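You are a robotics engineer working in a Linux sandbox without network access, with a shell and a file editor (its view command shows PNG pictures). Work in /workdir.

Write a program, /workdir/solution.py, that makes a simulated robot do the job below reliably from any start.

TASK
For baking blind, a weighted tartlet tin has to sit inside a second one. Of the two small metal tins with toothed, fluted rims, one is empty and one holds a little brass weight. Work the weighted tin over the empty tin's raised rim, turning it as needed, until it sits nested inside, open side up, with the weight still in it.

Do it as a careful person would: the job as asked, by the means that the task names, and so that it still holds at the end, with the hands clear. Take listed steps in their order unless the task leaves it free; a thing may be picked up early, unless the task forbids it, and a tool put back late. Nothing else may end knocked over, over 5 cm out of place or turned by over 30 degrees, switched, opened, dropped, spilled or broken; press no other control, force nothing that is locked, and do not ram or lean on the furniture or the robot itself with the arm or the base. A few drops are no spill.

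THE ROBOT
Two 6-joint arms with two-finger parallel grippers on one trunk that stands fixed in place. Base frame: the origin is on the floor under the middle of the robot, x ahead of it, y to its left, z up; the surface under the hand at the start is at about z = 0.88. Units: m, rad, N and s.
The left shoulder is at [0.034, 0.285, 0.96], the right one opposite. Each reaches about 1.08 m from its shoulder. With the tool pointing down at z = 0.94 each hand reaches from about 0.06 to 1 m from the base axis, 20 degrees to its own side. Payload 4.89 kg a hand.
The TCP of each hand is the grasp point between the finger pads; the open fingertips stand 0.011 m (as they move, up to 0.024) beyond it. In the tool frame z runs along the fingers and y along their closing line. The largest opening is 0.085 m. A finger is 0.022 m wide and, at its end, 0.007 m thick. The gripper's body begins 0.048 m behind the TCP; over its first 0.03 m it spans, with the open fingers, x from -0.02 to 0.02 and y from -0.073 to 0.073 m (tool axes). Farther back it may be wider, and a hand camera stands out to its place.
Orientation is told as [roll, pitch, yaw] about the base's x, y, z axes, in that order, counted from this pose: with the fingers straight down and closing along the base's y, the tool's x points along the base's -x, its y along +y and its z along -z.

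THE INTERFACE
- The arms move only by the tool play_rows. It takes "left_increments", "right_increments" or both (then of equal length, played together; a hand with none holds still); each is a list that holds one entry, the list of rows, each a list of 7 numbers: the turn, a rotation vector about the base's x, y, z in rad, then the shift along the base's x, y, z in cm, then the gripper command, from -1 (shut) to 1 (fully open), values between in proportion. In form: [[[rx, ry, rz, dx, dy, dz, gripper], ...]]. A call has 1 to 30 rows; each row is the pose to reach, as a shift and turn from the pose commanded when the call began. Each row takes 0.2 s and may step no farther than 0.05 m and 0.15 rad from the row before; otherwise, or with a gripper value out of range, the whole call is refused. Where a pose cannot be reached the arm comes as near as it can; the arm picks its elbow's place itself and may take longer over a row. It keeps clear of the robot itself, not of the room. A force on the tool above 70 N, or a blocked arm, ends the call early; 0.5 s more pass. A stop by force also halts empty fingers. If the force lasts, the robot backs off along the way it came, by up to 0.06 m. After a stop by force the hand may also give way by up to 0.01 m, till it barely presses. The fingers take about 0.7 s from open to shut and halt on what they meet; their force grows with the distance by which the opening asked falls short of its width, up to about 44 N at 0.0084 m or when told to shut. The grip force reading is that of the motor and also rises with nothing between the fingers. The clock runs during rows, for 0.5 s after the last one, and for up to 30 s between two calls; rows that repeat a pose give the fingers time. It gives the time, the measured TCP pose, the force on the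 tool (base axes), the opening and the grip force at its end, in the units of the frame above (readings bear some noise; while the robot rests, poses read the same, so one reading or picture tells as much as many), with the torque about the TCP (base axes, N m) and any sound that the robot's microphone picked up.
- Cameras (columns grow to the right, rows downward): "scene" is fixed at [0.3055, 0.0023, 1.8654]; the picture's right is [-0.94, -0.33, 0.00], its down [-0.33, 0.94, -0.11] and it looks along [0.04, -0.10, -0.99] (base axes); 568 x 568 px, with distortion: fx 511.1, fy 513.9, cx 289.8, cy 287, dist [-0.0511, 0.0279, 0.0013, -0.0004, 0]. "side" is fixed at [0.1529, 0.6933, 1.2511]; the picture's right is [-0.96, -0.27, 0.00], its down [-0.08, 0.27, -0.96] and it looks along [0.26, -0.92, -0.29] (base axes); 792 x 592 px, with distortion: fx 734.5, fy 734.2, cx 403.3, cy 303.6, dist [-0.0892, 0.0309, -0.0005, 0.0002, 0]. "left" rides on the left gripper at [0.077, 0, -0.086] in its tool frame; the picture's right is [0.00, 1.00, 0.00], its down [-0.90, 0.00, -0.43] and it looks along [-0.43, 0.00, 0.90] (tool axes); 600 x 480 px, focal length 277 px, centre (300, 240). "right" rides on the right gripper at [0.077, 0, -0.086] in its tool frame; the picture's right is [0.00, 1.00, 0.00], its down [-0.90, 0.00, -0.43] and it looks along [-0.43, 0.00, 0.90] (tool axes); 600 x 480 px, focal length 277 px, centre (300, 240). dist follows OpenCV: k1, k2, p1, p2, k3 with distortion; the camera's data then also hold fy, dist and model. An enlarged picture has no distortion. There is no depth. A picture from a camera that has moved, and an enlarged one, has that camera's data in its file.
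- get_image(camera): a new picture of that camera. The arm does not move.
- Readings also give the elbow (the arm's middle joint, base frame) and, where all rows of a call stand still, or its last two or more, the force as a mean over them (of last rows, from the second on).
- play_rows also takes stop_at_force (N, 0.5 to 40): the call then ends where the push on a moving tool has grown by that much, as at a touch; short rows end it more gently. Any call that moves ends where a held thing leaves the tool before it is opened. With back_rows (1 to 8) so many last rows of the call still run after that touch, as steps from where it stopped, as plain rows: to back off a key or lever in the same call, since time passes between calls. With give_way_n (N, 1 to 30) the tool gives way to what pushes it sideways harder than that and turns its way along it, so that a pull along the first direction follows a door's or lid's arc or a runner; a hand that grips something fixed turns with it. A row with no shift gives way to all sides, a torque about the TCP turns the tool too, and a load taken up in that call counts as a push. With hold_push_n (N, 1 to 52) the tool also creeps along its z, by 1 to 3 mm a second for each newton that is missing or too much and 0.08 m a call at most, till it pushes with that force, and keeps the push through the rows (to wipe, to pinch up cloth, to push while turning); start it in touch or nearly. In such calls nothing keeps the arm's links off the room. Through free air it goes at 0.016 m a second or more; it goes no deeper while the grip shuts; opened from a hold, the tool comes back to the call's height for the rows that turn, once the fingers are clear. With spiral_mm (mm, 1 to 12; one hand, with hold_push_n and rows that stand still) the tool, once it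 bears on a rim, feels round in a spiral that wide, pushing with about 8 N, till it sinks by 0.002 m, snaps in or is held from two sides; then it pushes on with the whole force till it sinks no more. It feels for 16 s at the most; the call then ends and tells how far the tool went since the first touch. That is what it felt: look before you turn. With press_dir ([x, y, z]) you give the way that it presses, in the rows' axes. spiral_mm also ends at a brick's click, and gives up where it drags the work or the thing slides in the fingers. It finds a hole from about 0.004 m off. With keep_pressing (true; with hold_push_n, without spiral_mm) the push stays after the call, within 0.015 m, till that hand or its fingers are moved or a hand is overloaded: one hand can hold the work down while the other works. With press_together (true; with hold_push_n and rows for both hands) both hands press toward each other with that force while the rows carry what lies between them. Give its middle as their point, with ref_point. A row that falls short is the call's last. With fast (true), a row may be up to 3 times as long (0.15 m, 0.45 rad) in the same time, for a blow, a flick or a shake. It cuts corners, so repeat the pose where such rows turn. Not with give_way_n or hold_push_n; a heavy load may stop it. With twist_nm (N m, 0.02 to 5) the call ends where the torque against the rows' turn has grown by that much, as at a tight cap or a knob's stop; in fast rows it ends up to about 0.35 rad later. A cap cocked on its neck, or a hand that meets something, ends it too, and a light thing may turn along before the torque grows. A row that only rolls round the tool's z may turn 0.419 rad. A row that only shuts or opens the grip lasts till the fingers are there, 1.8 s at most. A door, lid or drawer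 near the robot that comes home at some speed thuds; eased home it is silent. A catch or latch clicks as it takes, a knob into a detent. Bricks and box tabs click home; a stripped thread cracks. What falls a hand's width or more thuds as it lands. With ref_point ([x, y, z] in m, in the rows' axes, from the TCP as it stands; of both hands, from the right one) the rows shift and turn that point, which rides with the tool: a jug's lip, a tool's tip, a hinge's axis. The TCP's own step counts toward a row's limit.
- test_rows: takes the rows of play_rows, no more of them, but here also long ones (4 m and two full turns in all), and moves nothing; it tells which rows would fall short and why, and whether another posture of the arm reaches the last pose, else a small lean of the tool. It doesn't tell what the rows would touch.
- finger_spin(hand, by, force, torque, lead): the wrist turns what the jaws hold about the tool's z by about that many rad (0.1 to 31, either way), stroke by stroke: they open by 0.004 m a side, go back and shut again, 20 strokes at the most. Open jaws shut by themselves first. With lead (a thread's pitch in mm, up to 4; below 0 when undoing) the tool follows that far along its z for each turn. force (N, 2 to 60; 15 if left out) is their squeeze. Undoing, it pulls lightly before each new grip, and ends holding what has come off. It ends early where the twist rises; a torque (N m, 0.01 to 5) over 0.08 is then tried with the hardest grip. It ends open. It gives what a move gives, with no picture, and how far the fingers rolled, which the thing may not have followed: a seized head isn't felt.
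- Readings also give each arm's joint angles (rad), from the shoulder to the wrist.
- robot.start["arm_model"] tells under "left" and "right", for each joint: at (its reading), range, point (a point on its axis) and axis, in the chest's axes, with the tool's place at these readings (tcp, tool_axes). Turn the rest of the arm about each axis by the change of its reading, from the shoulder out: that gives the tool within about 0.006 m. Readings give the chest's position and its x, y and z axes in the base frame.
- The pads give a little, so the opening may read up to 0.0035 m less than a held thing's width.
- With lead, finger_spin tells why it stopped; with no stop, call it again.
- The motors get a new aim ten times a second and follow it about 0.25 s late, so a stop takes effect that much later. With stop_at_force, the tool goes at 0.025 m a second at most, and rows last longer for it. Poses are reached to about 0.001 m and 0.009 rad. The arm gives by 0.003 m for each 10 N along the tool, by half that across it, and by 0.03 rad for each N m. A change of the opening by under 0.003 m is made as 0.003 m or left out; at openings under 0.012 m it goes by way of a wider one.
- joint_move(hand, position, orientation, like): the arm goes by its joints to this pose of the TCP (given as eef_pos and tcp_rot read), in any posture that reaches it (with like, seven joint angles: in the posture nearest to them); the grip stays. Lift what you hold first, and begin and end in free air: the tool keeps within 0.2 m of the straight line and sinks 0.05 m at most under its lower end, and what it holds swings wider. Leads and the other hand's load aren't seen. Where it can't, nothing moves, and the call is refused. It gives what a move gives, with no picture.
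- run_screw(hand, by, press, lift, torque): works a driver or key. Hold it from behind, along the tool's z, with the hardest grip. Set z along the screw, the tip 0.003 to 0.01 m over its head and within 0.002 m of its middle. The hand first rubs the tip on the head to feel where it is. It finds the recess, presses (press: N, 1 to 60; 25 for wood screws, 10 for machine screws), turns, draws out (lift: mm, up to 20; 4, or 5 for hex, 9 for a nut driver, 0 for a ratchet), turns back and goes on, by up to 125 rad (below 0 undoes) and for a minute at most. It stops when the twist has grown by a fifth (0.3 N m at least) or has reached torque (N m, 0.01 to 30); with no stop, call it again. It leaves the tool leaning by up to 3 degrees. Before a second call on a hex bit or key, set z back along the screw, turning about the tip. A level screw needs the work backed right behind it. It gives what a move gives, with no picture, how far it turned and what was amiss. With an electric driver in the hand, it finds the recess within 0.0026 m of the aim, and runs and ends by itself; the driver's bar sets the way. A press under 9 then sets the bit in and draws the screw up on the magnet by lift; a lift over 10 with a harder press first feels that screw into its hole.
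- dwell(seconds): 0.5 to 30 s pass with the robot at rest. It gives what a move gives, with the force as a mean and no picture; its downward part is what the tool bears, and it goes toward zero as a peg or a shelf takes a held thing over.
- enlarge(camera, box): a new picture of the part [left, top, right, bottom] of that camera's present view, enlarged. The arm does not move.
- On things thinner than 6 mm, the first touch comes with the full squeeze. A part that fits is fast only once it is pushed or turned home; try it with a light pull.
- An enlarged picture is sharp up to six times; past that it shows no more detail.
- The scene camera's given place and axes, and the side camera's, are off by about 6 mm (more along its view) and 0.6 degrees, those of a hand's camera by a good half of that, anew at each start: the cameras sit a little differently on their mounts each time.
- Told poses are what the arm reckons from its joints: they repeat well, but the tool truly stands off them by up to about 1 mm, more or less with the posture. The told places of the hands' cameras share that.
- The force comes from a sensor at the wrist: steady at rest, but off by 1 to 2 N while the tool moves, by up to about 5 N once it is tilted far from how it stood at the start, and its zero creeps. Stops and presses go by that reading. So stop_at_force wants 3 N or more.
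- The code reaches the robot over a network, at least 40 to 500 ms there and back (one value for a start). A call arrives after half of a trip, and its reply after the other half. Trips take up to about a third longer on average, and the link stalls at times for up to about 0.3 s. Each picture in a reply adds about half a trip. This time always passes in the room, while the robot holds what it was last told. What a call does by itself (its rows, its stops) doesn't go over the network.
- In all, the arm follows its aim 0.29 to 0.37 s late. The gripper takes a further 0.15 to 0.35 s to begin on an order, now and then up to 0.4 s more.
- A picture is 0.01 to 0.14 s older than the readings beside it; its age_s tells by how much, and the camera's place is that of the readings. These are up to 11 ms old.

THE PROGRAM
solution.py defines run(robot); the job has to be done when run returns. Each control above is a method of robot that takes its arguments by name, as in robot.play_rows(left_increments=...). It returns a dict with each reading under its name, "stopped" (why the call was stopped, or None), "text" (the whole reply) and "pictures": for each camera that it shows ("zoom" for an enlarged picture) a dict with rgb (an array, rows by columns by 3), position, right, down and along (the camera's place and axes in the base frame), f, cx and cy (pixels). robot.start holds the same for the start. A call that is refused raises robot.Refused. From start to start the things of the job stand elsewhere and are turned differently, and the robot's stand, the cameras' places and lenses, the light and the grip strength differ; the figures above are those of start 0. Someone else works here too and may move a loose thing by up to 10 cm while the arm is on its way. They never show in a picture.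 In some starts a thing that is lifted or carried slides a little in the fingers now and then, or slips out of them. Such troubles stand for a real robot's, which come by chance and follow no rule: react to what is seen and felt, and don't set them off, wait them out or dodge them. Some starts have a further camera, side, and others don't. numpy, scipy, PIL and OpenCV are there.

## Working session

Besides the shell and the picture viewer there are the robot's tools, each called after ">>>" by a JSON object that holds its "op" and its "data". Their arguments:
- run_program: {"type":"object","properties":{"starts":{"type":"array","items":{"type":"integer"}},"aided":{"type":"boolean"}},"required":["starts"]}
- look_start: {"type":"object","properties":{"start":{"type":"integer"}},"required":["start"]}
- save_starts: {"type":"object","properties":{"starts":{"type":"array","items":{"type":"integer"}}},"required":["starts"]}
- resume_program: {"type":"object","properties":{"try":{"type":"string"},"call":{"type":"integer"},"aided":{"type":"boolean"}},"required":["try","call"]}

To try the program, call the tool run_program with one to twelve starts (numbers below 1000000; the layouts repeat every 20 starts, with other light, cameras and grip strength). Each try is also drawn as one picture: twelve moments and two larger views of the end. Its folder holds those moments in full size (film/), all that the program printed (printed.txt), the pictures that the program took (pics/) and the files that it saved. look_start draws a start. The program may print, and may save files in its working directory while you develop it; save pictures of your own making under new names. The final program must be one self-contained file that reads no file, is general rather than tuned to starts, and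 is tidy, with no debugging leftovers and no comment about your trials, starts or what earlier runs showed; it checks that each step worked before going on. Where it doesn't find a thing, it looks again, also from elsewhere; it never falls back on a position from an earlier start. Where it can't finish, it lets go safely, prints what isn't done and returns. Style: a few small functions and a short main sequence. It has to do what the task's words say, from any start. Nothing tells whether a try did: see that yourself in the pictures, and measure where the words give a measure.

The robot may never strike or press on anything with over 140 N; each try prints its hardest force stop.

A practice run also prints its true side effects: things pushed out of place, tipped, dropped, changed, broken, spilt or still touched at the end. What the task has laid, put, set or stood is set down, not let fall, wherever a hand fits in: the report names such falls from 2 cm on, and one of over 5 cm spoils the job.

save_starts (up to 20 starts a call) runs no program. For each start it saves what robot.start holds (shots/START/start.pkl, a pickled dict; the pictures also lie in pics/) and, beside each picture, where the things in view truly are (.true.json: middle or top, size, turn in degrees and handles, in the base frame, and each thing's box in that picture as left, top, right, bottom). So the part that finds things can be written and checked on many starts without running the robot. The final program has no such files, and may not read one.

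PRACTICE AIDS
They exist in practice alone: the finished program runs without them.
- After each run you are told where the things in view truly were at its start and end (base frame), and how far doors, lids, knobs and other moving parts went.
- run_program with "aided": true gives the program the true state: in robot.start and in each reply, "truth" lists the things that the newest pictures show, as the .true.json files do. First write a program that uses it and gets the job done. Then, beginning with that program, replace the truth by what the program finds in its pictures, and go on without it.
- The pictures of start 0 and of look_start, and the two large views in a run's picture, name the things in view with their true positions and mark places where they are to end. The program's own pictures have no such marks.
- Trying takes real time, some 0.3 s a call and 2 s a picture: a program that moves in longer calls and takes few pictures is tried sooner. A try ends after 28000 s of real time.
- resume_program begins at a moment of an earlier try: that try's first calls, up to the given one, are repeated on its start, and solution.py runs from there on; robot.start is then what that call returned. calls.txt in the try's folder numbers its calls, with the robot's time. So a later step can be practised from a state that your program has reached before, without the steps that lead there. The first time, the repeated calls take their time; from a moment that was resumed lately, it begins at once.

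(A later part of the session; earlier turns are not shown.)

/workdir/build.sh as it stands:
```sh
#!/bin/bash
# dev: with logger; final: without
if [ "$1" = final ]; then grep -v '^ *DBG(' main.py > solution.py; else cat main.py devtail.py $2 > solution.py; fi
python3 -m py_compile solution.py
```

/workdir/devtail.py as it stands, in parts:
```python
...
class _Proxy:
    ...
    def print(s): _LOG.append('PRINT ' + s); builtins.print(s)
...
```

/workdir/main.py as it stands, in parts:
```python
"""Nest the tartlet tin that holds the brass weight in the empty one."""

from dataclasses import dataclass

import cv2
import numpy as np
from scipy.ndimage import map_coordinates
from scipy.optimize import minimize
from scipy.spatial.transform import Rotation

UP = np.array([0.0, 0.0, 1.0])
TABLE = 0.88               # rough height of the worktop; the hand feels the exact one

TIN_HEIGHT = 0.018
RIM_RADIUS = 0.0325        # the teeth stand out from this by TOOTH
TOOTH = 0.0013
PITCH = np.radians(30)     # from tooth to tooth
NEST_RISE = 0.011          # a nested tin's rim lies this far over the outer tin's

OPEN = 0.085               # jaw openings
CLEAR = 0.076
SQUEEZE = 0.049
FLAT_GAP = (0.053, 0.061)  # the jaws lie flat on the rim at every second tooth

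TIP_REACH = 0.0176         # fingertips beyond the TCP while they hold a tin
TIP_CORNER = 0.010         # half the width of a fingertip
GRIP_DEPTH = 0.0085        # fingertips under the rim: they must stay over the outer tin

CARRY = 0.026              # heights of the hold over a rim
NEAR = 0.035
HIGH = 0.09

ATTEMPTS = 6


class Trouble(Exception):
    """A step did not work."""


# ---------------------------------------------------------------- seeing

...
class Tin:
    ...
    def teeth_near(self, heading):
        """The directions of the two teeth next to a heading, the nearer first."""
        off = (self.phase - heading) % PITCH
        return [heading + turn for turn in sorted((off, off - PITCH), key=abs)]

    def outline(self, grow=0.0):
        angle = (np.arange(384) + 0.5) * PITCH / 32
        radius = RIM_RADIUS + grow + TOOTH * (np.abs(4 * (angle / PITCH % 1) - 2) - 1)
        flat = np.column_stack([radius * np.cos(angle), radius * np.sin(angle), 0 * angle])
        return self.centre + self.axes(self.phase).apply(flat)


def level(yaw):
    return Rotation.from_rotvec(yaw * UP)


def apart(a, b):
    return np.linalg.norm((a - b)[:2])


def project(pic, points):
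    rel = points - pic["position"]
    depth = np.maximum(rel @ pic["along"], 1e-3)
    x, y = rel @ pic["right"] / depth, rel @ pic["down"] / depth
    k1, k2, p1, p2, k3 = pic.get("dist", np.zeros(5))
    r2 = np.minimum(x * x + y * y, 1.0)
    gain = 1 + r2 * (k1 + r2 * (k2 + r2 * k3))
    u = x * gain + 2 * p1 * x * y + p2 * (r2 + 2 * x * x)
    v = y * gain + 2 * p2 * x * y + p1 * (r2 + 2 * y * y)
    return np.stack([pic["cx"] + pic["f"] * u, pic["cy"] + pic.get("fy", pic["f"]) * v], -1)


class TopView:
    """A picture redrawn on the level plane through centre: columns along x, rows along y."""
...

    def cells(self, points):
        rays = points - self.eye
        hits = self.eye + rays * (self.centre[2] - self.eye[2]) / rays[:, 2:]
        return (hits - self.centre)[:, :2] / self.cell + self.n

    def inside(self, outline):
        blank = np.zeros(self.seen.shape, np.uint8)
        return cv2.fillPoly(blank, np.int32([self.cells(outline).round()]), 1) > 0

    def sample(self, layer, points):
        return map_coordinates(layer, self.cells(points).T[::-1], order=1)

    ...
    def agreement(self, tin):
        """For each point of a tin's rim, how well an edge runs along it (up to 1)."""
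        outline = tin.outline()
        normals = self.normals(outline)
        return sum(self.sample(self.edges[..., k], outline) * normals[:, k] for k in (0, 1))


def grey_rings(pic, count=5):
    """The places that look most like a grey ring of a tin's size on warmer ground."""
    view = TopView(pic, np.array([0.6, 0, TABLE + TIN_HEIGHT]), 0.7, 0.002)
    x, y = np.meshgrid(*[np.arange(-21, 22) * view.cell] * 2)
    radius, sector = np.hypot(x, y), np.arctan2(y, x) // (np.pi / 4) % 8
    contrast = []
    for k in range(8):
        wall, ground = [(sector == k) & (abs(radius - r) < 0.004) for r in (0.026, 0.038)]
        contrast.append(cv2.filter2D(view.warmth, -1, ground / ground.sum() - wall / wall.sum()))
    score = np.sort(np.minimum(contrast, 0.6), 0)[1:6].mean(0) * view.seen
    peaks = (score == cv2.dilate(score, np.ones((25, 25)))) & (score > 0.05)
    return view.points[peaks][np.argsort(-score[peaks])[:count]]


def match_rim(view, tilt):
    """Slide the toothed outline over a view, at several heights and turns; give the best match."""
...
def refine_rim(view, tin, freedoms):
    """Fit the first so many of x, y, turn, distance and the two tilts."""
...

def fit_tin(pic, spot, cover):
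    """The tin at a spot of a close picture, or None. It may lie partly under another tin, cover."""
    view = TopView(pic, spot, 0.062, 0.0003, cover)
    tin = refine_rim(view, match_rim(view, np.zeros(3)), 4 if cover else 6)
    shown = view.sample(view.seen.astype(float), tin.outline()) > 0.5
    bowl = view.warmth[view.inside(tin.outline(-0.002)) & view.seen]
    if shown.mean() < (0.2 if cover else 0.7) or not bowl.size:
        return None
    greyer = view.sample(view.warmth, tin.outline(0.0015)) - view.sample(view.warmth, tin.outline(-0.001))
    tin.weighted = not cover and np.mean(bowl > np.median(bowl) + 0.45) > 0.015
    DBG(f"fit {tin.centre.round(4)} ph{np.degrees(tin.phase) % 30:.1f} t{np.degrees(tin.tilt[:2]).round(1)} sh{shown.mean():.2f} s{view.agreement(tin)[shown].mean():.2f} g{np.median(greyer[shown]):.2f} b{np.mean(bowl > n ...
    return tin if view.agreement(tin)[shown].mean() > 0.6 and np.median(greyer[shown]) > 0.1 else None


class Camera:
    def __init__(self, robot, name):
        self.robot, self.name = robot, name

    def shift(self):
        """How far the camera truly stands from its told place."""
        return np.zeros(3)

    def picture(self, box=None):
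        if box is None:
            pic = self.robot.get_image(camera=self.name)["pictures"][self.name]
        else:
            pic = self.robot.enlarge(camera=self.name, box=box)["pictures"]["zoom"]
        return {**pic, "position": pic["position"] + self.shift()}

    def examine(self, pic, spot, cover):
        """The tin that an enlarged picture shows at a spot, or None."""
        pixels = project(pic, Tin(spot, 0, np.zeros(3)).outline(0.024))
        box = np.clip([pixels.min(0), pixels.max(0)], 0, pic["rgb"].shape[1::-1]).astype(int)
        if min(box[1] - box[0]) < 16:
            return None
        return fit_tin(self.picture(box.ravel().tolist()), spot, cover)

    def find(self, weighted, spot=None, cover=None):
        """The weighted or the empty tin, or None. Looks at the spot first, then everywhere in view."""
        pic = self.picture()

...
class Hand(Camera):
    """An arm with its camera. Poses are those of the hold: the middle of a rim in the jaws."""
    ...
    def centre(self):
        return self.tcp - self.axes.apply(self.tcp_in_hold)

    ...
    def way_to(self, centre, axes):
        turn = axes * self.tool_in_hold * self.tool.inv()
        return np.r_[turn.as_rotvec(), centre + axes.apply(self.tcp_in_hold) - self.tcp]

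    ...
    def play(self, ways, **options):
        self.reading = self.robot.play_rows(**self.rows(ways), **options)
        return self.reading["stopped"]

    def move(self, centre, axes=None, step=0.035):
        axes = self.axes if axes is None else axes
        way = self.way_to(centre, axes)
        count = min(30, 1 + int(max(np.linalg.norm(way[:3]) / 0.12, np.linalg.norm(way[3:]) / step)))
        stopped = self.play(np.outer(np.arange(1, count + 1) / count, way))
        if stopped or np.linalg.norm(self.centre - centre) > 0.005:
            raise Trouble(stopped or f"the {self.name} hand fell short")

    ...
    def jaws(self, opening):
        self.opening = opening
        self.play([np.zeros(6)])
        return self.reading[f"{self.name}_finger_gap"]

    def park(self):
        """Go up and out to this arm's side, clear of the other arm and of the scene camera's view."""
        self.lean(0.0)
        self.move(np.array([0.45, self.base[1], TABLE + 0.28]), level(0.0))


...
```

>>> {"op": "run_program", "data": {"starts": [0], "aided": true}}

```text
start 0: the program ran to its end; ended at 150 s after 101 calls; force stops 0; side effects: tart tin was pushed out of place; picture: runs/011_start0/film.png
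truly, at the start (base frame, m): fluted tartlet tin middle [0.35, 0.1, 0.889], turned 120.0 degrees; fluted tartlet tin middle [0.417, -0.137, 0.889], turned -121.0 degrees; dial middle [0.57, -0.45, 0.928], turned to 0.0 degrees (shut 0.0, open 355.0); kitchen timer middle [0.57, -0.45, 0.897], turned -90.0 degrees; rice jug middle [0.708, -0.43, 0.925], turned -180.0 degrees; pudding basin middle [0.58, -0.19, 0.908], turned 90.0 degrees; lettuce leaf middle [0.588, 0.29, 0.912], turned 145.0 degrees; apple middle [0.583, 0.094, 0.909], turned 91.0 degrees; five hundred gram weight middle [0.75, -0.22, 0.906], turned -90.0 degrees; lettuce leaf middle [0.608, 0.3, 0.905], turned 120.0 degrees; salad bowl middle [0.61, 0.3, 0.91], turned 90.0 degrees; lettuce leaf middle [0.61, 0.3, 0.893], turned 90.0 degrees; two hundred gram weight middle [0.75, -0.158, 0.899], turned -90.0 degrees; twenty gram weight middle [0.35, 0.1, 0.893], turned 90.0 degrees; onion middle [0.586, -0.034, 0.91], turned 90.0 degrees; right balance pan middle [0.91, -0.215, 0.999], turned to -0.0 degrees (shut -12.0, open 12.0)
truly, at the end (base frame, m): fluted tartlet tin middle [0.412, -0.086, 0.9], turned 128.0 degrees; fluted tartlet tin middle [0.412, -0.086, 0.889], turned -115.0 degrees; twenty gram weight middle [0.415, -0.074, 0.904], turned 93.0 degrees; onion middle [0.586, -0.034, 0.91], turned 90.0 degrees; pudding basin middle [0.58, -0.19, 0.908], turned 90.0 degrees; apple middle [0.583, 0.094, 0.909], turned 91.0 degrees; dial middle [0.57, -0.45, 0.928], turned to 0.0 degrees (shut 0.0, open 355.0); kitchen timer middle [0.57, -0.45, 0.897], turned -90.0 degrees; hundred gram weight middle [0.75, -0.096, 0.895], turned -90.0 degrees; fifty gram weight middle [0.75, -0.034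, 0.892], turned -90.0 degrees; two hundred gram weight middle [0.75, -0.158, 0.899], turned -90.0 degrees; five hundred gram weight middle [0.75, -0.22, 0.906], turned -90.0 degrees; rice jug middle [0.708, -0.43, 0.925], turned -180.0 degrees; nutcracker lever middle [0.62, -0.75, 1.122], turned to -95.0 degrees (shut -95.0, open 3.0); lettuce leaf middle [0.588, 0.29, 0.912], turned 145.0 degrees; salad bowl middle [0.61, 0.3, 0.91], turned 90.0 degrees
truly, parts that move: dial turns from 0 (shut) to 355 (open) degrees: 0 at the start, 0 to 0 on the way, 0 at the end; right balance pan turns from -12 (shut) to 12 (open) degrees: -0 at the start, -0 to -0 on the way, -0 at the end; churn crank turns from 0 (shut) to 360 (open) degrees: -0.1 at the start, -0.1 to -0.1 on the way, -0.1 at the end; nutcracker lever turns from -95 (shut) to 3 (open) degrees: -95 at the start, -95 to -95 on the way, -95 at the end
off 0 gap 0.0572 touch 11.2 rub 11.1 held [ 0.  0. 11.] free [ 0.  0. 11.] dyaw 0 tilt 0
off 30 gap 0.0572 touch 11.4 rub 11.3 held [ 0.  0. 11.] free [ 0.  0. 11.] dyaw -29 tilt 1
off 0 gap 0.0572 touch 10.7 rub 10.6 held [ 0. -1. 10.] free [ 0. -1. 11.] dyaw 0 tilt 1
off 15 gap 0.0475 touch 18.6 rub 6.6 held [-1. -1. 11.] free [-1. -2. 11.] dyaw 0 tilt 13
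off 30 gap 0.049 touch 18.3 rub 17.4 held [ 0.  0. 11.] free [ 0.  0. 11.] dyaw -2 tilt 3
off 5 gap 0.0493 touch 8.0 rub 4.2 held [ 0. -2. 11.] free [ 0. -3. 11.] dyaw 2 tilt 15
off 25 gap 0.049 touch 18.6 rub 18.1 held [ 0.  0. 10.] free [ 0.  0. 11.] dyaw 3 tilt 1
```

```bash
cd /workdir && grep -v get_image runs/011_start0/log.txt | sed -n 50,100p | cut -c1-170
```

```text
      TRUE (418,-138,915 y118 t0) (418,-137,889 y-122 t0) (418,-137,919 y88 t0)
37 l t59.4 [0.4182, -0.1376, 0.9319] r[-0. -0. -2.] Fz0.3 g0.0572/30.0  
      TRUE (419,-138,910 y118 t1) (418,-137,889 y-122 t0) (418,-137,914 y88 t1)
      TRUE (418,-138,910 y118 t1) (418,-137,889 y-122 t0) (418,-137,914 y88 t1)
39 l t60.8 [0.418, -0.137, 0.932] r[-0. -0. -2.] Fz0.2 g0.0572/30.3  
      TRUE (418,-137,909 y118 t1) (418,-137,889 y-122 t0) (418,-137,914 y88 t1)
40 l t64.1 [0.4182, -0.1375, 0.9221] r[-0. -0. -2.] Fz0.7 g0.0572/30.2 ['stop_at_force'] stopped in row 13 (left hand): the force on the tool changed by as much as was as
      TRUE (418,-138,900 y118 t1) (418,-137,889 y-122 t0) (418,-137,904 y88 t1)
41 l t68.1 [0.4182, -0.1374, 0.922] r[-0. -0. -2.] Fz5.2 g0.0572/30.4 ['hold_push_n'] 
      TRUE (418,-138,899 y118 t1) (418,-137,889 y-122 t0) (418,-137,904 y88 t1)
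43 l t70.1 [0.4182, -0.1374, 0.922] r[-0. -0. -2.] Fz0.4 g0.0763/0.2  
      TRUE (418,-138,900 y118 t1) (418,-137,889 y-122 t0) (418,-137,904 y88 t1)
44 l t71.7 [0.4181, -0.1374, 0.9498] r[-0. -0. -2.] Fz0.1 g0.0763/0.0  
PRINT off 0 gap 0.0572 touch 10.7 rub 10.6 held [ 0. -1. 10.] free [ 0. -1. 11.] dyaw 0 tilt 1
46 l t72.9 [0.4183, -0.1372, 0.9422] r[-0.  0. -2.] Fz0.5 g0.0763/0.0  
47 l t74.5 [0.4174, -0.1386, 0.9231] r[ 0.  0. -2.] Fz0.0 g0.0763/0.0  
48 l t76.2 [0.4173, -0.1386, 0.9232] r[ 0.  0. -2.] Fz0.9 g0.0475/0.1  stopped in row 1 (left hand): the held thing left the tool; the commanded pose is now the measured 
      TRUE (419,-135,900 y118 t11) (419,-133,889 y-121 t0) (419,-129,903 y86 t11)
49 l t77.4 [0.4184, -0.1382, 0.9368] r[ 0.  0. -2.] Fz-0.3 g0.0479/0.0  
50 l t78.8 [0.4177, -0.1363, 0.9375] r[ 0. -0. 13.] Fz0.4 g0.0479/0.0  
51 l t79.7 [0.4178, -0.1373, 0.9313] r[-0.  0. 13.] Fz0.4 g0.0479/0.2  
      TRUE (418,-134,900 y117 t8) (419,-133,889 y-121 t0) (419,-129,903 y86 t8)
53 l t81.2 [0.4189, -0.137, 0.9314] r[-0.  0. 13.] Fz0.2 g0.0479/0.1  
54 l t82.7 [0.419, -0.1371, 0.93] r[-0.  0. 13.] Fz0.7 g0.0479/0.1 ['stop_at_force'] stopped in row 4 (left hand): the force on the tool changed by as much as was asked; 
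      TRUE (418,-134,899 y117 t8) (419,-133,889 y-121 t0) (419,-128,903 y85 t8)
55 l t86.6 [0.4193, -0.1363, 0.918] r[-0.  0. 13.] Fz2.6 g0.0479/0.2 ['hold_push_n'] 
      TRUE (415,-128,901 y124 t17) (416,-127,890 y-116 t4) (416,-121,904 y93 t17)
57 l t88.2 [0.4191, -0.1364, 0.9167] r[-0.  0. 13.] Fz0.0 g0.076/0.1  
      TRUE (414,-119,900 y127 t13) (415,-117,889 y-113 t0) (416,-106,901 y95 t13)
58 l t89.8 [0.4188, -0.1363, 0.9469] r[-0.  0. 13.] Fz-0.1 g0.076/0.2  
PRINT off 15 gap 0.0475 touch 18.6 rub 6.6 held [-1. -1. 11.] free [-1. -2. 11.] dyaw 0 tilt 13
60 l t91.0 [0.4145, -0.1192, 0.9424] r[-0.  0.  7.] Fz0.4 g0.076/0.0  
61 l t92.8 [0.4138, -0.1193, 0.9225] r[ 0. -0.  7.] Fz0.7 g0.076/0.0  
62 l t94.4 [0.4138, -0.1194, 0.9225] r[ 0. -0.  7.] Fz0.9 g0.049/0.1  
      TRUE (414,-113,899 y126 t14) (414,-111,889 y-115 t0) (416,-101,901 y93 t14)
63 l t95.7 [0.4138, -0.1186, 0.9373] r[ 0. -0.  7.] Fz0.2 g0.049/0.1  
      TRUE (414,-113,900 y126 t14) (414,-111,889 y-115 t0) (416,-101,901 y93 t14)
64 l t97.5 [0.4152, -0.1169, 0.9372] r[ -0.   0. -23.] Fz-0.1 g0.049/0.2  
65 l t98.4 [0.4151, -0.1168, 0.9319] r[ -0.   0. -23.] Fz0.9 g0.049/0.5  
      TRUE (414,-112,900 y125 t8) (414,-111,889 y-115 t0) (416,-100,902 y92 t8)
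67 l t99.8 [0.4148, -0.1159, 0.9319] r[ -0.   0. -23.] Fz0.6 g0.049/0.1  
      TRUE (414,-111,900 y124 t8) (414,-110,889 y-115 t0) (416,-99,902 y92 t8)
68 l t101.5 [0.4148, -0.116, 0.9297] r[ -0.   0. -23.] Fz1.2 g0.049/1.0 ['stop_at_force'] stopped in row 5 (left hand): the force on the tool changed by as much as was as
      TRUE (415,-111,900 y123 t4) (414,-110,889 y-115 t0) (417,-99,903 y91 t4)
69 l t105.5 [0.4152, -0.1162, 0.9288] r[ -0.  -0. -23.] Fz4.7 g0.0493/1.1 ['hold_push_n'] 
      TRUE (415,-110,900 y123 t2) (415,-110,889 y-115 t0) (417,-98,903 y91 t2)
71 l t107.6 [0.4152, -0.1161, 0.9292] r[  0.  -0. -23.] Fz0.3 g0.076/0.1  
      TRUE (415,-110,900 y123 t3) (415,-110,889 y-115 t0) (417,-98,903 y91 t3)
72 l t109.2 [0.4152, -0.116, 0.9562] r[  0.  -0. -23.] Fz-0.2 g0.076/0.0  
PRINT off 30 gap 0.049 touch 18.3 rub 17.4 held [ 0.  0. 11.] free [ 0.  0. 11.] dyaw -2 tilt 3
74 l t111.0 [0.4144, -0.11, 0.9422] r[-0.  0.  3.] Fz0.3 g0.076/0.0  
```

```bash
cd /workdir && cat > exp_grip.py <<'EOF'


def _run(robot):
    global TIP_REACH, GRIP_DEPTH, TIP_CORNER
    TIP_REACH, TIP_CORNER = 0.0199, 0.0106
    hands = [Hand(robot, "left"), Hand(robot, "right")]
    for h in hands: h.park()
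    h = hands[0]
    def truth():
        T = h.reading["truth"]; T = T['things'] if isinstance(T, dict) else T
        t = [t for t in T if 'tartlet' in t['name']][0]
        return np.array(t['centre']) + 0.009 * UP, t['yaw'], t['tilt']
    w, wy = np.array([0.35, 0.1, 0.898]), 120
    wrap = lambda a: np.radians((a + 30) % 60 - 30)
    h.move(w + 0.08 * UP, level(wrap(wy)))
    for lean, off, depths in ((0, 0, (4, 5.5, 7, 9)), (0, 30, (7, 8, 10)), (22, 0, (7, 9, 11)), (22, 30, (10, 12))):
        for sq in (0.049, 0.0545):
            out = []
            for depth in depths:
              for dy in (0.0015, -0.0015):
                GRIP_DEPTH = depth / 1000; h.lean(np.radians(lean))
                ax = level(wrap(wy + off))
                h.move(np.r_[w[:2], 0.91], ax)
                tgt = np.r_[w[:2], 0.898] + ax.apply([0, dy, 0])
                way = h.way_to(tgt, ax)
                h.play([way * 0.5, way, way])
                d = GRIP_DEPTH + 0.898 - h.centre[2]
                g = h.jaws(sq); f = h.reading['left_grip_force']
                w0 = w
                w, wy, wt = truth()
                out.append(f"d{1000*d:.1f}:g{1000*g:.0f}/{f:.0f}N m{1000*apart(w,w0):.0f} t{wt}")
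                h.jaws(0.085)
                h.move(h.centre + 0.012 * UP)
                w, wy, wt = truth()
            print(f"lean {lean} off {off} sq {sq}: " + ' | '.join(out))
EOF
./build.sh dev exp_grip.py
```

```text
(no output)
```

>>> {"op": "run_program", "data": {"starts": [0], "aided": true}}

```text
start 0: the program crashed; ended at 283 s after 208 calls; force stops 0; side effects: none; picture: runs/012_start0/film.png
truly, at the start (base frame, m): fluted tartlet tin middle [0.35, 0.1, 0.889], turned 120.0 degrees; fluted tartlet tin middle [0.417, -0.137, 0.889], turned -121.0 degrees; dial middle [0.57, -0.45, 0.928], turned to 0.0 degrees (shut 0.0, open 355.0); kitchen timer middle [0.57, -0.45, 0.897], turned -90.0 degrees; rice jug middle [0.708, -0.43, 0.925], turned -180.0 degrees; pudding basin middle [0.58, -0.19, 0.908], turned 90.0 degrees; lettuce leaf middle [0.588, 0.29, 0.912], turned 145.0 degrees; apple middle [0.583, 0.094, 0.909], turned 91.0 degrees; five hundred gram weight middle [0.75, -0.22, 0.906], turned -90.0 degrees; lettuce leaf middle [0.608, 0.3, 0.905], turned 120.0 degrees; salad bowl middle [0.61, 0.3, 0.91], turned 90.0 degrees; lettuce leaf middle [0.61, 0.3, 0.893], turned 90.0 degrees; two hundred gram weight middle [0.75, -0.158, 0.899], turned -90.0 degrees; twenty gram weight middle [0.35, 0.1, 0.893], turned 90.0 degrees; onion middle [0.586, -0.034, 0.91], turned 90.0 degrees; right balance pan middle [0.91, -0.215, 0.999], turned to -0.0 degrees (shut -12.0, open 12.0)
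truly, at the end (base frame, m): fluted tartlet tin middle [0.346, 0.095, 0.889], turned 116.0 degrees; fluted tartlet tin middle [0.417, -0.137, 0.889], turned -121.0 degrees; twenty gram weight middle [0.341, 0.096, 0.893], turned 83.0 degrees; apple middle [0.583, 0.094, 0.909], turned 91.0 degrees; dial middle [0.57, -0.45, 0.928], turned to 0.0 degrees (shut 0.0, open 355.0); onion middle [0.586, -0.034, 0.91], turned 90.0 degrees; lettuce leaf middle [0.588, 0.29, 0.912], turned 145.0 degrees; kitchen timer middle [0.57, -0.45, 0.897], turned -90.0 degrees; lettuce leaf middle [0.608, 0.3, 0.905], turned 120.0 degrees; salad bowl middle [0.61, 0.3, 0.91], turned 90.0 degrees; lettuce leaf middle [0.61, 0.3, 0.893], turned 90.0 degrees; rice jug middle [0.708, -0.43, 0.925], turned -180.0 degrees; nutcracker lever middle [0.62, -0.75, 1.122], turned to -95.0 degrees (shut -95.0, open 3.0); pudding basin middle [0.58, -0.19, 0.908], turned 90.0 degrees; sponge middle [0.515, 0.47, 0.895]; fifty gram weight middle [0.75, -0.034, 0.892], turned -90.0 degrees
truly, parts that move: dial turns from 0 (shut) to 355 (open) degrees: 0 at the start, 0 to 0 on the way, 0 at the end; right balance pan turns from -12 (shut) to 12 (open) degrees: -0 at the start, -0 to -0 on the way, -0 at the end; churn crank turns from 0 (shut) to 360 (open) degrees: -0.1 at the start, -0.1 to -0.1 on the way, -0.1 at the end; nutcracker lever turns from -95 (shut) to 3 (open) degrees: -95 at the start, -95 to -95 on the way, -95 at the end
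lean 0 off 0 sq 0.049: d3.7:g47/0N m6 t0 | d4.0:g49/0N m4 t11 | d5.8:g57/35N m1 t0 | d5.5:g57/34N m2 t2 | d6.8:g57/30N m2 t0 | d7.2:g57/31N m2 t0 | d8.4:g57/30N m1 t0 | d8.7:g57/31N m2 t0
lean 0 off 0 sq 0.0545: d3.7:g55/2N m1 t0 | d4.0:g45/0N m6 t0 | d5.5:g57/17N m1 t0 | d5.2:g57/16N m1 t1 | d6.6:g57/16N m1 t0 | d7.3:g57/17N m1 t0 | d9.2:g57/17N m1 t0 | d8.4:g57/17N m2 t0
lean 0 off 30 sq 0.049: d6.7:g66/44N m1 t0 | d7.4:g66/44N m1 t0 | d7.9:g66/44N m1 t0 | d7.3:g66/44N m1 t0 | d9.8:g66/44N m1 t0 | d9.6:g66/44N m2 t0
lean 0 off 30 sq 0.0545: d7.6:g66/44N m2 t0 | d6.7:g66/44N m1 t0 | d8.1:g66/44N m1 t0 | d7.3:g66/44N m1 t0 | d9.3:g66/44N m1 t0 | d10.2:g66/44N m1 t0
lean 22 off 0 sq 0.049: d7.4:g57/35N m1 t0 | d6.8:g57/35N m2 t0 | d8.5:g57/34N m1 t0 | d8.8:g57/34N m2 t0 | d11.0:g57/35N m1 t0 | d11.1:g57/34N m2 t0
lean 22 off 0 sq 0.0545: d7.1:g57/18N m2 t0 | d6.6:g57/17N m2 t0 | d8.7:g57/16N m1 t0 | d9.0:g57/17N m2 t0 | d11.3:g57/17N m1 t0 | d11.3:g57/17N m1 t0
Traceback (most recent call last):
  File "solution.py", line 549, in run
    try: _run(_Proxy(robot))
         ~~~~^^^^^^^^^^^^^^^
  File "solution.py", line 583, in _run
    h.move(h.centre + 0.012 * UP)
    ~~~~~~^^^^^^^^^^^^^^^^^^^^^^^
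  File "solution.py", line 298, in move
    raise Trouble(stopped or f"the {self.name} hand fell short")
<run_path>.Trouble: the left hand fell short
```

```bash
cd /workdir && tail -14 runs/012_start0/log.txt | cut -c1-260; tail -5 runs/012_start0/calls.txt | cut -c1-300; python3 -c "
import pickle
s=pickle.load(open('shots/0/start.pkl','rb'))
m=s['arm_model']['left']
import numpy as np
for k in m: print(k, np.round(m[k],3).tolist())
"
```

```text
199 l t268.9 [0.3473, 0.1065, 0.9218] r[ -0. -22.  -0.] Fz-0.9 g0.0853/0.1  
200 l t270.3 [0.347, 0.1061, 0.9091] r[ -0. -22.  -0.] Fz-0.2 g0.0853/0.1  
201 l t272.1 [0.3462, 0.106, 0.9093] r[ -0. -22.   0.] Fz0.0 g0.0572/16.6  
      TRUE (351,106,889 y120 t0) (417,-137,889 y-121 t0) (350,110,893 y90 t0)
202 l t273.7 [0.3462, 0.106, 0.9093] r[ -0. -22.   0.] Fz0.0 g0.0853/0.1  
203 l t274.7 [0.3459, 0.1064, 0.9212] r[ -0. -22.   0.] Fz-0.5 g0.0853/0.1  
PRINT lean 22 off 0 sq 0.0545: d7.1:g57/18N m2 t0 | d6.6:g57/17N m2 t0 | d8.7:g57/16N m1 t0 | d9.0:g57/17N m2 t0 | d11.3:g57/17N m1 t0 | d11.3:g57/17N m1 t0
204 l t276.4 [0.348, 0.1076, 0.9219] r[  0. -22. -30.] Fz0.0 g0.0853/0.0  
205 l t277.8 [0.3482, 0.109, 0.9107] r[  0. -22. -30.] Fz0.8 g0.0853/0.1  
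206 l t280.2 [0.3486, 0.1096, 0.9181] r[ -0. -22. -30.] Fz17.7 g0.0572/36.7  
      TRUE (351,105,892 y122 t9) (417,-137,889 y-121 t0) (350,109,896 y93 t9)
207 l t282.4 [0.3485, 0.1096, 0.9178] r[ -0. -22. -30.] Fz0.5 g0.0853/0.0  
      TRUE (346,95,889 y116 t0) (417,-137,889 y-121 t0) (341,96,893 y83 t0)
208 l t283.4 [0.3484, 0.1094, 0.9227] r[ -0. -22. -30.] Fz-0.4 g0.0853/0.0  
204 276.4 s play_rows
205 277.8 s play_rows
206 280.2 s play_rows
207 282.4 s play_rows
208 283.4 s play_rows
at [0.191, 0.023, 0.0, 1.467, 1.49, 1.571, 0.19]
range [[-2.967, 2.967], [-1.658, 1.955], [0.0, 0.0], [0.035, 2.862], [-1.152, 4.765], [-2.967, 2.967], [-3.054, 3.054]]
point [[0.06, 0.42, 0.0], [0.034, 0.284, 0.0], [0.034, 0.284, 0.0], [0.068, 0.411, 0.425], [0.452, 0.337, 0.457], [0.428, 0.212, 0.457], [0.526, 0.194, 0.357]]
axis [[0.0, 0.0, -1.0], [0.19, 0.982, 0.0], [0.0, 0.0, 0.0], [0.19, 0.982, 0.0], [-0.19, -0.982, 0.0], [0.982, -0.19, 0.0], [-0.0, -0.0, 1.0]]Traceback (most recent call last):
  File "<string>", line 6, in <module>
    for k in m: print(k, np.round(m[k],3).tolist())
                         ~~~~~~~~^^^^^^^^
    return _wrapfunc(a, 'round', decimals=decimals, out=out)
    return _wrapit(obj, method, *args, **kwds)
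    result = getattr(arr, method)(*args, **kwds)
numpy._core._exceptions._UFuncOutputCastingError: Cannot cast ufunc 'multiply' output from dtype('float64') to dtype('bool') with casting rule 'same_kind'
```

```bash
cd /workdir && python3 - <<'EOF'
src = open('main_v1.py').read()
head = '''"""Nest the tartlet tin that holds the brass weight in the empty one."""

from dataclasses import dataclass

import cv2
import numpy as np
from scipy.ndimage import map_coordinates
from scipy.optimize import minimize
from scipy.spatial.transform import Rotation

UP = np.array([0.0, 0.0, 1.0])
TABLE = 0.88               # rough height of the worktop

TIN_HEIGHT = 0.018
RIM_RADIUS = 0.0325        # the teeth stand out from this by TOOTH
TOOTH = 0.0013
PITCH = np.radians(30)     # from tooth to tooth
NEST_RISE = 0.011          # a nested tin's rim lies this far over the outer tin's

WIDEST = 0.085             # openings of the jaws
OPEN = 0.076
GAUGE = 0.063              # between the tin's narrow and its wide way
SQUEEZE = 0.053

TIP_REACH = 0.0199         # fingertips beyond the TCP while they hold a tin
TIP_CORNER = 0.0106        # half the width of a fingertip
GRIP_DEPTH = 0.009         # fingertips under the rim: they must stay over the outer tin
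LEANS = np.radians([0, 15, 20, 25, 30])

CARRY = 0.026              # heights of the hold over a rim
NEAR = 0.035
HIGH = 0.07

ATTEMPTS = 8


class Trouble(Exception):
    """A step did not work."""


'''
seeing = src[src.index('# ---------------------------------------------------------------- seeing'):src.index('def fit_tin')]
rest = '''def fit_tin(pic, spot, cover):
    """The tin at a spot of a close picture, or None. It may lie partly under another tin, cover."""
    view = TopView(pic, spot, 0.062, 0.0003, cover)
    tin = refine_rim(view, match_rim(view, np.zeros(3)), 4 if cover else 6)
    shown = view.sample(view.seen.astype(float), tin.outline()) > 0.5
    bowl = view.warmth[view.inside(tin.outline(-0.002)) & view.seen]
    if shown.mean() < (0.2 if cover else 0.7) or not bowl.size:
        return None
    greyer = view.sample(view.warmth, tin.outline(0.0015)) - view.sample(view.warmth, tin.outline(-0.001))
    tin.weighted = not cover and np.mean(bowl > np.median(bowl) + 0.45) > 0.015
    DBG(f"fit sh{shown.mean():.2f} s{view.agreement(tin)[shown].mean():.2f} g{np.median(greyer[shown]):.2f} b{np.mean(bowl > np.median(bowl) + 0.45):.3f} cov{bool(cover):d}", tin, pic, spot, cover)
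    if cover:
        tin.centre = view.hits(tin.centre)
        DBG("slid", tin)
    return tin if view.agreement(tin)[shown].mean() > 0.6 and np.median(greyer[shown]) > 0.1 else None


class Camera:
    def __init__(self, robot, name):
        self.robot, self.name = robot, name

    def shift(self):
        """How far the camera truly stands from its told place."""
        return np.zeros(3)

    def picture(self, box=None):
        if box is None:
            pic = self.robot.get_image(camera=self.name)["pictures"][self.name]
        else:
            pic = self.robot.enlarge(camera=self.name, box=box)["pictures"]["zoom"]
        return {**pic, "position": pic["position"] + self.shift()}

    def examine(self, pic, spot, cover):
        """The tin that an enlarged picture shows at a spot, or None."""
        pixels = project(pic, Tin(spot, 0, np.zeros(3)).outline(0.024))
        box = np.clip([pixels.min(0), pixels.max(0)], 0, pic["rgb"].shape[1::-1]).astype(int)
        if min(box[1] - box[0]) < 16:
            return None
        return fit_tin(self.picture(box.ravel().tolist()), spot, cover)

    def find(self, weighted, spot=None, cover=None):
        """The weighted or the empty tin, or None. Looks at the spot first, then everywhere in view."""
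        pic = self.picture()

        def spots():
            if spot is not None:
                yield spot
            yield from grey_rings(pic)

        tins = (self.examine(pic, each, cover) for each in spots())
        return next((tin for tin in tins if tin and tin.weighted == weighted), None)


# ---------------------------------------------------------------- moving

class Hand(Camera):
    """An arm with its camera. Poses are those of the hold: the middle of a rim in the jaws."""

    def __init__(self, robot, name):
        super().__init__(robot, name)
        self.reading = robot.start
        self.base = np.add(robot.start["chest position"], robot.start["arm_model"][name]["point"][0])
        self.opening = OPEN
        self.mount_error = np.zeros(3)
        self.plan(0.0, 0.0)

    @property
    def tcp(self):
        return np.array(self.reading[f"{self.name}_eef_pos"])

    @property
    def tool(self):
        return Rotation.from_euler("xyz", self.reading[f"{self.name}_tcp_rot"])

    @property
    def axes(self):
        return self.tool * self.tool_in_hold.inv()

    @property
    def yaw(self):
        return self.axes.as_euler("xyz")[2]

    @property
    def centre(self):
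        return self.tcp - self.axes.apply(self.tcp_in_hold)

    @property
    def holding(self):
        halted = self.reading[f"{self.name}_finger_gap"] > self.opening + 0.0015
        return halted and self.reading[f"{self.name}_grip_force"] > 4

    def shift(self):
        return self.tool.apply(self.mount_error)

    def plan(self, heading, lean):
        """Plan the hold with the fingers leaning toward a heading, which lengthens the reach."""
        self.heading, self.lean = heading, lean
        self.tool_in_hold = Rotation.from_euler("y", -lean)
        corner = TIP_CORNER * np.sin(lean)
        self.tcp_in_hold = np.array([-corner / 2, 0, TIP_REACH * np.cos(lean) + corner - GRIP_DEPTH])

    def adopt(self, tin):
        """Take the hold to be where the held tin is seen."""
        axes = tin.axes(tin.teeth_near(self.yaw)[0])
        self.tool_in_hold = axes.inv() * self.tool
        self.tcp_in_hold = axes.inv().apply(self.tcp - tin.centre)

    def way_to(self, centre, axes):
        turn = axes * self.tool_in_hold * self.tool.inv()
        return np.r_[turn.as_rotvec(), centre + axes.apply(self.tcp_in_hold) - self.tcp]

    def rows(self, ways):
        jaws = 2 * self.opening / WIDEST - 1
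        return {f"{self.name}_increments": [[np.r_[way[:3], 100 * way[3:], jaws].tolist() for way in ways]]}

    def reaches(self, poses):
        reply = self.robot.test_rows(**self.rows([self.way_to(*pose) for pose in poses]))
        return "fall short" not in reply["text"]

    def play(self, ways, **options):
        self.reading = self.robot.play_rows(**self.rows(ways), **options)
        return self.reading["stopped"]

    def glide(self, way, step, **options):
        count = min(29, 1 + int(max(np.linalg.norm(way[:3]) / 0.12, np.linalg.norm(way[3:]) / step)))
        return self.play(np.outer(np.r_[1:count + 1, count] / count, way), **options)

    def move(self, centre, axes=None, step=0.035, within=0.004):
        axes = self.axes if axes is None else axes
        for _ in range(3):
            stopped = self.glide(self.way_to(centre, axes), step)
            miss = np.linalg.norm(self.centre - centre)
            DBG(f"miss {(1000 * (self.centre - centre)).round(1)}") if within < 0.004 else None
            if stopped or miss < within:
                break
        if stopped or miss > 0.004:
            raise Trouble(stopped or f"the {self.name} hand fell short")

    def lower(self, centre, step=0.0015):
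        """Go gently down to a place; tell whether something was touched on the way."""
        return bool(self.glide(self.way_to(centre, self.axes), step, stop_at_force=3))

    def jaws(self, opening):
        """Set the opening; tell whether the jaws then hold something."""
        self.opening = opening
        self.play([np.zeros(6)])
        return self.holding

    def park(self):
        """Go up and out to this arm's side, clear of the other arm and of the scene camera's view."""
        spot = np.array([0.45, self.base[1], TABLE + 0.28])
        if self.centre[2] < TABLE + 0.15:
            self.move(self.centre + NEAR * UP, step=0.012)
            self.move(np.r_[(0.85 * self.centre + 0.15 * spot)[:2], TABLE + 0.2])
        self.plan(0.0, 0.0)
        self.move(spot, level(0.0))


# ---------------------------------------------------------------- the job

def find_both(camera):
    weighted = camera.find(True)
    return weighted, weighted and camera.find(False, on_table(weighted.centre), cover=weighted)


def survey(scene, hands):
    """Both tins, as the scene camera shows them or else the hands' cameras from over the worktop."""
    for hand in sorted(hands, key=lambda hand: hand.centre[2]):
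        hand.park()
    weighted, empty = find_both(scene)
    spots = [np.array([x, y, 0]) for x in (0.4, 0.65, 0.9) for y in (0.12, -0.12)]
    for spot in [weighted.centre] + spots if weighted else spots:
        if empty:
            break
        hand = min(hands, key=lambda hand: apart(hand.base, spot))
        hand.move(on_table(0.85 * spot + 0.15 * hand.base) + 0.22 * UP)
        weighted, empty = find_both(hand)
        hand.park()
    if not empty:
        raise Trouble("no camera shows both the tin with the weight in it and the empty one")
    return weighted, empty


def choose_hand(hands, weighted, empty):
    """A hand that reaches both tins with little lean. Near the empty tin, its fingers go either side of it."""
    spots = [on_table(weighted.centre), on_table(empty.centre)]
    options = []
    for hand in hands:
        far = max(spots, key=lambda spot: apart(spot, hand.base))
        outward = bearing(hand.base, far)
        aside = (bearing(*spots) - outward + np.pi / 2) % np.pi - np.pi / 2 if apart(*spots) < WIDEST else 0
        options += [((abs(short) // 0.1, not hand.mount_error.any(), lean, apart(far, hand.base)),
                     hand, outward + aside - short, lean)
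                    for short in np.sign(aside) * np.arange(0, abs(aside) + 0.2, 0.2) for lean in LEANS]
    for _, hand, heading, lean in sorted(options, key=lambda option: option[0]):
        hand.plan(heading, lean)
        if hand.reaches([(spot + height * UP, level(heading + turn))
                         for spot in spots for turn in (-PITCH, PITCH) for height in (HIGH + 0.02, -0.01)]):
            DBG(f"hand {hand.name} lean {np.degrees(lean):.0f} heading {np.degrees(heading):.0f} {_}")
            return hand
    raise Trouble("neither hand reaches both tins")


def see_weighted(hand, spot):
    tin = hand.find(True, spot)
    if tin is None:
        raise Trouble("the hand's camera does not show the tin with the weight in it")
    return tin


def see_empty(hand, spot, weighted):
    tin = hand.find(False, spot, cover=weighted)
    if tin is None:
        raise Trouble("the hand's camera does not show the empty tin")
    return tin


def see_held(hand):
    """The tin in the jaws; the hold follows it where it has slid."""
    tin = see_weighted(hand, hand.centre) if hand.holding else None
    if tin is None or np.linalg.norm(tin.centre - hand.centre) > 0.015:
        raise Trouble("the weighted tin has left the jaws")
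    hand.adopt(tin)
    if hand.tool_in_hold.apply(UP)[2] < np.cos(LEANS[-1] + 0.1):
        raise Trouble("the weighted tin hangs askew in the jaws")
    return tin


def calibrate(hand, tin):
    """Learn how the camera sits on the hand, by turning and tipping the hand over the standing tin."""
    equations, sights = [], []
    for roll, turn in ((0, PITCH), (0.35, 0), (0, -PITCH), (-0.35, 0)):
        axes = Rotation.from_euler("xz", [roll, hand.heading + turn])
        hand.move(tin.centre + axes.apply(HIGH * UP), axes)
        tin = see_weighted(hand, tin.centre)
        equations.append(np.hstack([np.eye(3), -hand.tool.as_matrix()]))
        sights.append(tin.centre)
    solution, misfit = np.linalg.lstsq(np.vstack(equations), np.hstack(sights), rcond=None)[:2]
    tin.centre = solution[:3]
    DBG(f"calib {(1000 * solution[3:]).round(1)} misfit {1000 * np.sqrt(misfit.sum()):.1f}", tin)
    if misfit.sum() > 0.003 ** 2:
        raise Trouble("the looks at the weighted tin do not agree")
    hand.mount_error = solution[3:]
    return tin


def approach(hand, tin, yaw):
    """Bring the open jaws just over the weighted tin, square to the tooth at yaw, following it if it is moved."""
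    for _ in range(4):
        pitch, roll, yaw = tin.axes(tin.teeth_near(yaw)[0]).as_euler("yxz")
        axes = Rotation.from_euler("yxz", [0 if hand.lean else pitch, roll, yaw])
        goal = tin.centre + axes.apply(NEAR * UP)
        if np.linalg.norm(goal - hand.centre) < 0.003 and (axes * hand.axes.inv()).magnitude() < 0.04:
            return tin
        hand.move(goal, axes)
        tin = see_weighted(hand, tin.centre)
    raise Trouble("the weighted tin does not stay in one place")


def grip(hand, tin):
    """Take the weighted tin across its narrow way, which the jaws find at every second tooth."""
    hand.move(on_table(tin.centre) + HIGH * UP, level(hand.heading))
    tin = see_weighted(hand, tin.centre) if hand.mount_error.any() else calibrate(hand, tin)
    for yaw in tin.teeth_near(hand.heading):
        tin = approach(hand, tin, yaw)
        up = hand.axes.apply(UP)
        hand.move(tin.centre + 0.008 * up, step=0.01)
        if hand.lower(tin.centre - 0.002 * up):
            raise Trouble("the fingers met something beside the weighted tin")
        if not hand.jaws(GAUGE):
            hand.move(tin.centre, within=0.0007)
            if hand.jaws(SQUEEZE):
                return tin
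        hand.jaws(OPEN)
        hand.move(tin.centre + NEAR * up, step=0.012)
    raise Trouble("the jaws found no firm hold on the rim")


def carry(hand, empty, home):
    """Carry the held tin, from the side of its home, until it is seen right over the empty one."""
    hand.move(hand.centre + CARRY * UP if hand.centre[2] < home[2] + 0.012 else hand.centre + 0.014 * UP, step=0.008)
    see_held(hand)
    spot, yaw = empty.centre + level(bearing(empty.centre, home)).apply([0.08, 0, 0]), hand.heading
    for _ in range(5):
        yaw = empty.teeth_near(yaw)[0]
        hand.move(np.r_[spot[:2], home[2] + CARRY], level(yaw), step=0.02)
        empty = see_empty(hand, np.r_[empty.centre[:2], home[2]], see_held(hand))
        spot = empty.centre
        if apart(hand.centre, spot) < 0.003:
            return empty
    raise Trouble("the empty tin does not stay in one place")


def seat(hand, empty):
    """Lower the held tin into the empty one, tooth over tooth, work it home under a light push and let go."""
    goal = empty.centre + NEST_RISE * UP
    hand.move(goal + 0.009 * UP, level(empty.teeth_near(hand.yaw)[0]), step=0.004, within=0.0005)
    if not hand.lower(goal - 0.005 * UP, 0.001) or not hand.holding:
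        raise Trouble("the weighted tin did not come to rest in the empty one")
    DBG(f"touch {(1000 * (hand.centre - goal)).round(1)}")
    beats, fade = np.arange(1, 17), np.r_[np.linspace(1, 0, 14), 0, 0]
    rub = np.column_stack([0 * beats, 0 * beats, 0.04 * np.sin(0.7 * beats),
                           0.0012 * np.sin(beats), 0.0012 * np.cos(beats), 0 * beats])
    hand.play(rub * fade[:, None], hold_push_n=5)
    DBG(f"rubbed {(1000 * (hand.centre - goal)).round(1)}")
    if hand.centre[2] > goal[2] + 0.005:
        raise Trouble("the weighted tin stays on the empty one's rim")
    hand.jaws(OPEN)


def check_nested(hand, empty):
    hand.move(hand.centre + NEAR * UP, step=0.012)
    tin = see_weighted(hand, empty.centre + NEST_RISE * UP)
    empty = see_empty(hand, empty.centre, tin)
    DBG(f"final {(1000 * (tin.centre - empty.centre)).round(1)} tilt {np.degrees(np.linalg.norm(tin.tilt)):.1f} turn {np.degrees(tin.teeth_near(empty.phase)[0] - empty.phase):.1f}")
    if np.linalg.norm(tin.centre - empty.centre - NEST_RISE * UP) > 0.003 or np.linalg.norm(tin.tilt) > 0.06:
        raise Trouble("the weighted tin does not sit squarely in the empty one")


def withdraw(hand, homes):
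    """Put a tin that is still held back where it stood, open the jaws and take the hand away."""
    hand.plan(hand.heading, hand.lean)
    if hand.holding and homes:
        over = homes[0] + NEAR * UP
        hand.move(np.r_[hand.centre[:2], over[2]], step=0.008)
        hand.move(over, level(hand.heading), step=0.02)
        hand.lower(homes[0] - 0.008 * UP)
    hand.jaws(OPEN)
    hand.park()


def attempt(scene, hands, homes):
    weighted, empty = survey(scene, hands)
    hand = choose_hand(hands, weighted, empty)
    try:
        homes.append(grip(hand, weighted).centre)
        empty = carry(hand, empty, homes[0])
        seat(hand, empty)
        check_nested(hand, empty)
    finally:
        withdraw(hand, homes)


def run(robot):
    scene, hands, homes = Camera(robot, "scene"), [Hand(robot, "left"), Hand(robot, "right")], []
    for _ in range(ATTEMPTS):
        try:
            attempt(scene, hands, homes)
            print("Done: the weighted tin sits nested in the empty one.")
            return
        except (Trouble, robot.Refused) as trouble:
            print(f"Trouble: {trouble}")
    print("Not done: the weighted tin is not nested in the empty one.")
'''
seeing = seeing.replace('''def project(pic''', '''def bearing(a, b):
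    return np.arctan2(b[1] - a[1], b[0] - a[0])


def on_table(spot):
    """About where the middle of a rim lies when its tin stands at a spot."""
    return np.r_[spot[:2], TABLE + TIN_HEIGHT]


def project(pic''').replace('''    def cells(self, points):
        rays = points - self.eye
        hits = self.eye + rays * (self.centre[2] - self.eye[2]) / rays[:, 2:]
        return (hits - self.centre)[:, :2] / self.cell + self.n
''', '''    def hits(self, points):
        """Where the lines of sight to points meet the plane."""
        rays = points - self.eye
        return self.eye + rays * (self.centre[2] - self.eye[2]) / rays[..., 2:]

    def cells(self, points):
        return (self.hits(points) - self.centre)[:, :2] / self.cell + self.n
''').replace("np.array([0.6, 0, TABLE + TIN_HEIGHT])", "on_table([0.6, 0])")
open('main.py','w').write(head + seeing + rest)
EOF
cat > devtail.py <<'EOF'


import pickle
_run = run
_LOG, _FITS, _TRUE = [], [], {}
def DBG(s, tin=None, pic=None, spot=None, cover=None):
    if tin is not None:
        s += f" {(1000*tin.centre).round(1)} ph{np.degrees(tin.phase) % 30:.1f} t{np.degrees(tin.tilt[:2]).round(1)}"
        T = _TRUE.get('tins')
        if T:
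            mid = tin.centre - tin.axes(0).apply(0.009 * UP)
            t = min(T, key=lambda t: np.linalg.norm(mid - t['centre']))
            e = 1000 * (mid - t['centre'])
            if np.linalg.norm(e) < 45: s += f" ERR {e.round(1)} tt{t['tilt']}"
    if pic is not None and _TRUE.get('keep'):
        _FITS.append(dict(pic={**pic, 'rgb': cv2.imencode('.png', pic['rgb'])[1]}, spot=spot, cover=cover and (cover.centre, cover.phase, cover.tilt), truth=_TRUE.get('tins'), line=s, n=_TRUE['n']))
    _LOG.append('   ' + s)
class _Proxy:
    def __init__(s, r): s.r = r; s.start = r.start; s.Refused = r.Refused; s.n = 0; s.last = None
    def __getattr__(s, k):
        f = getattr(s.r, k)
        def g(**kw):
            o = f(**kw); s.n += 1; _TRUE['n'] = s.n
            line = f"{s.n} {k} {kw.get('camera','')}"
            if k == 'play_rows':
                h = 'left' if 'left_increments' in kw else 'right'
                line = f"{s.n} {h[0]} t{o['time_s']} {o[h+'_eef_pos']} r{np.degrees(o[h+'_tcp_rot']).round(0)} Fz{o[h+'_force'][2]} g{o[h+'_finger_gap']}/{o[h+'_grip_force']} {' '.join(a[:4] for a in kw if 'incr' not in a)} {(o['stopped'] or '')[11:60]}"
                ex = [l for l in o['text'].split('\n') if not l.startswith(('left', 'right', 'chest', 'time', 'stopped'))]
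                if ex: line += f' EXTRA {ex}'
            if 'truth' in o:
                T = o['truth']; T = T['things'] if isinstance(T, dict) else T
                tins = [t for t in T if 'tartlet' in t['name']]
                if tins: _TRUE['tins'] = tins
                t = ' '.join(f"({t['centre'][0]*1000:.0f},{t['centre'][1]*1000:.0f},{t['centre'][2]*1000:.0f} y{t['yaw']:.0f} t{t['tilt']})" for t in T if 'tartlet' in t['name'] or 'twenty' in t['name'])
                if t != s.last and t.count('(') == 3: line += '\n      TRUE ' + t; s.last = t
            _LOG.append(line)
            return o
        return g
def run(robot):
    global print
    import builtins
    def print(s): _LOG.append('PRINT ' + s); builtins.print(s[:100])
    try: _run(_Proxy(robot))
    finally:
        open('log.txt', 'w').write('\n'.join(_LOG) + '\n')
        if _FITS: pickle.dump(_FITS, open('fits.pkl', 'wb'))
EOF
echo "_TRUE['keep'] = True" > keep.py; ./build.sh dev keep.py
```

```text
(no output)
```

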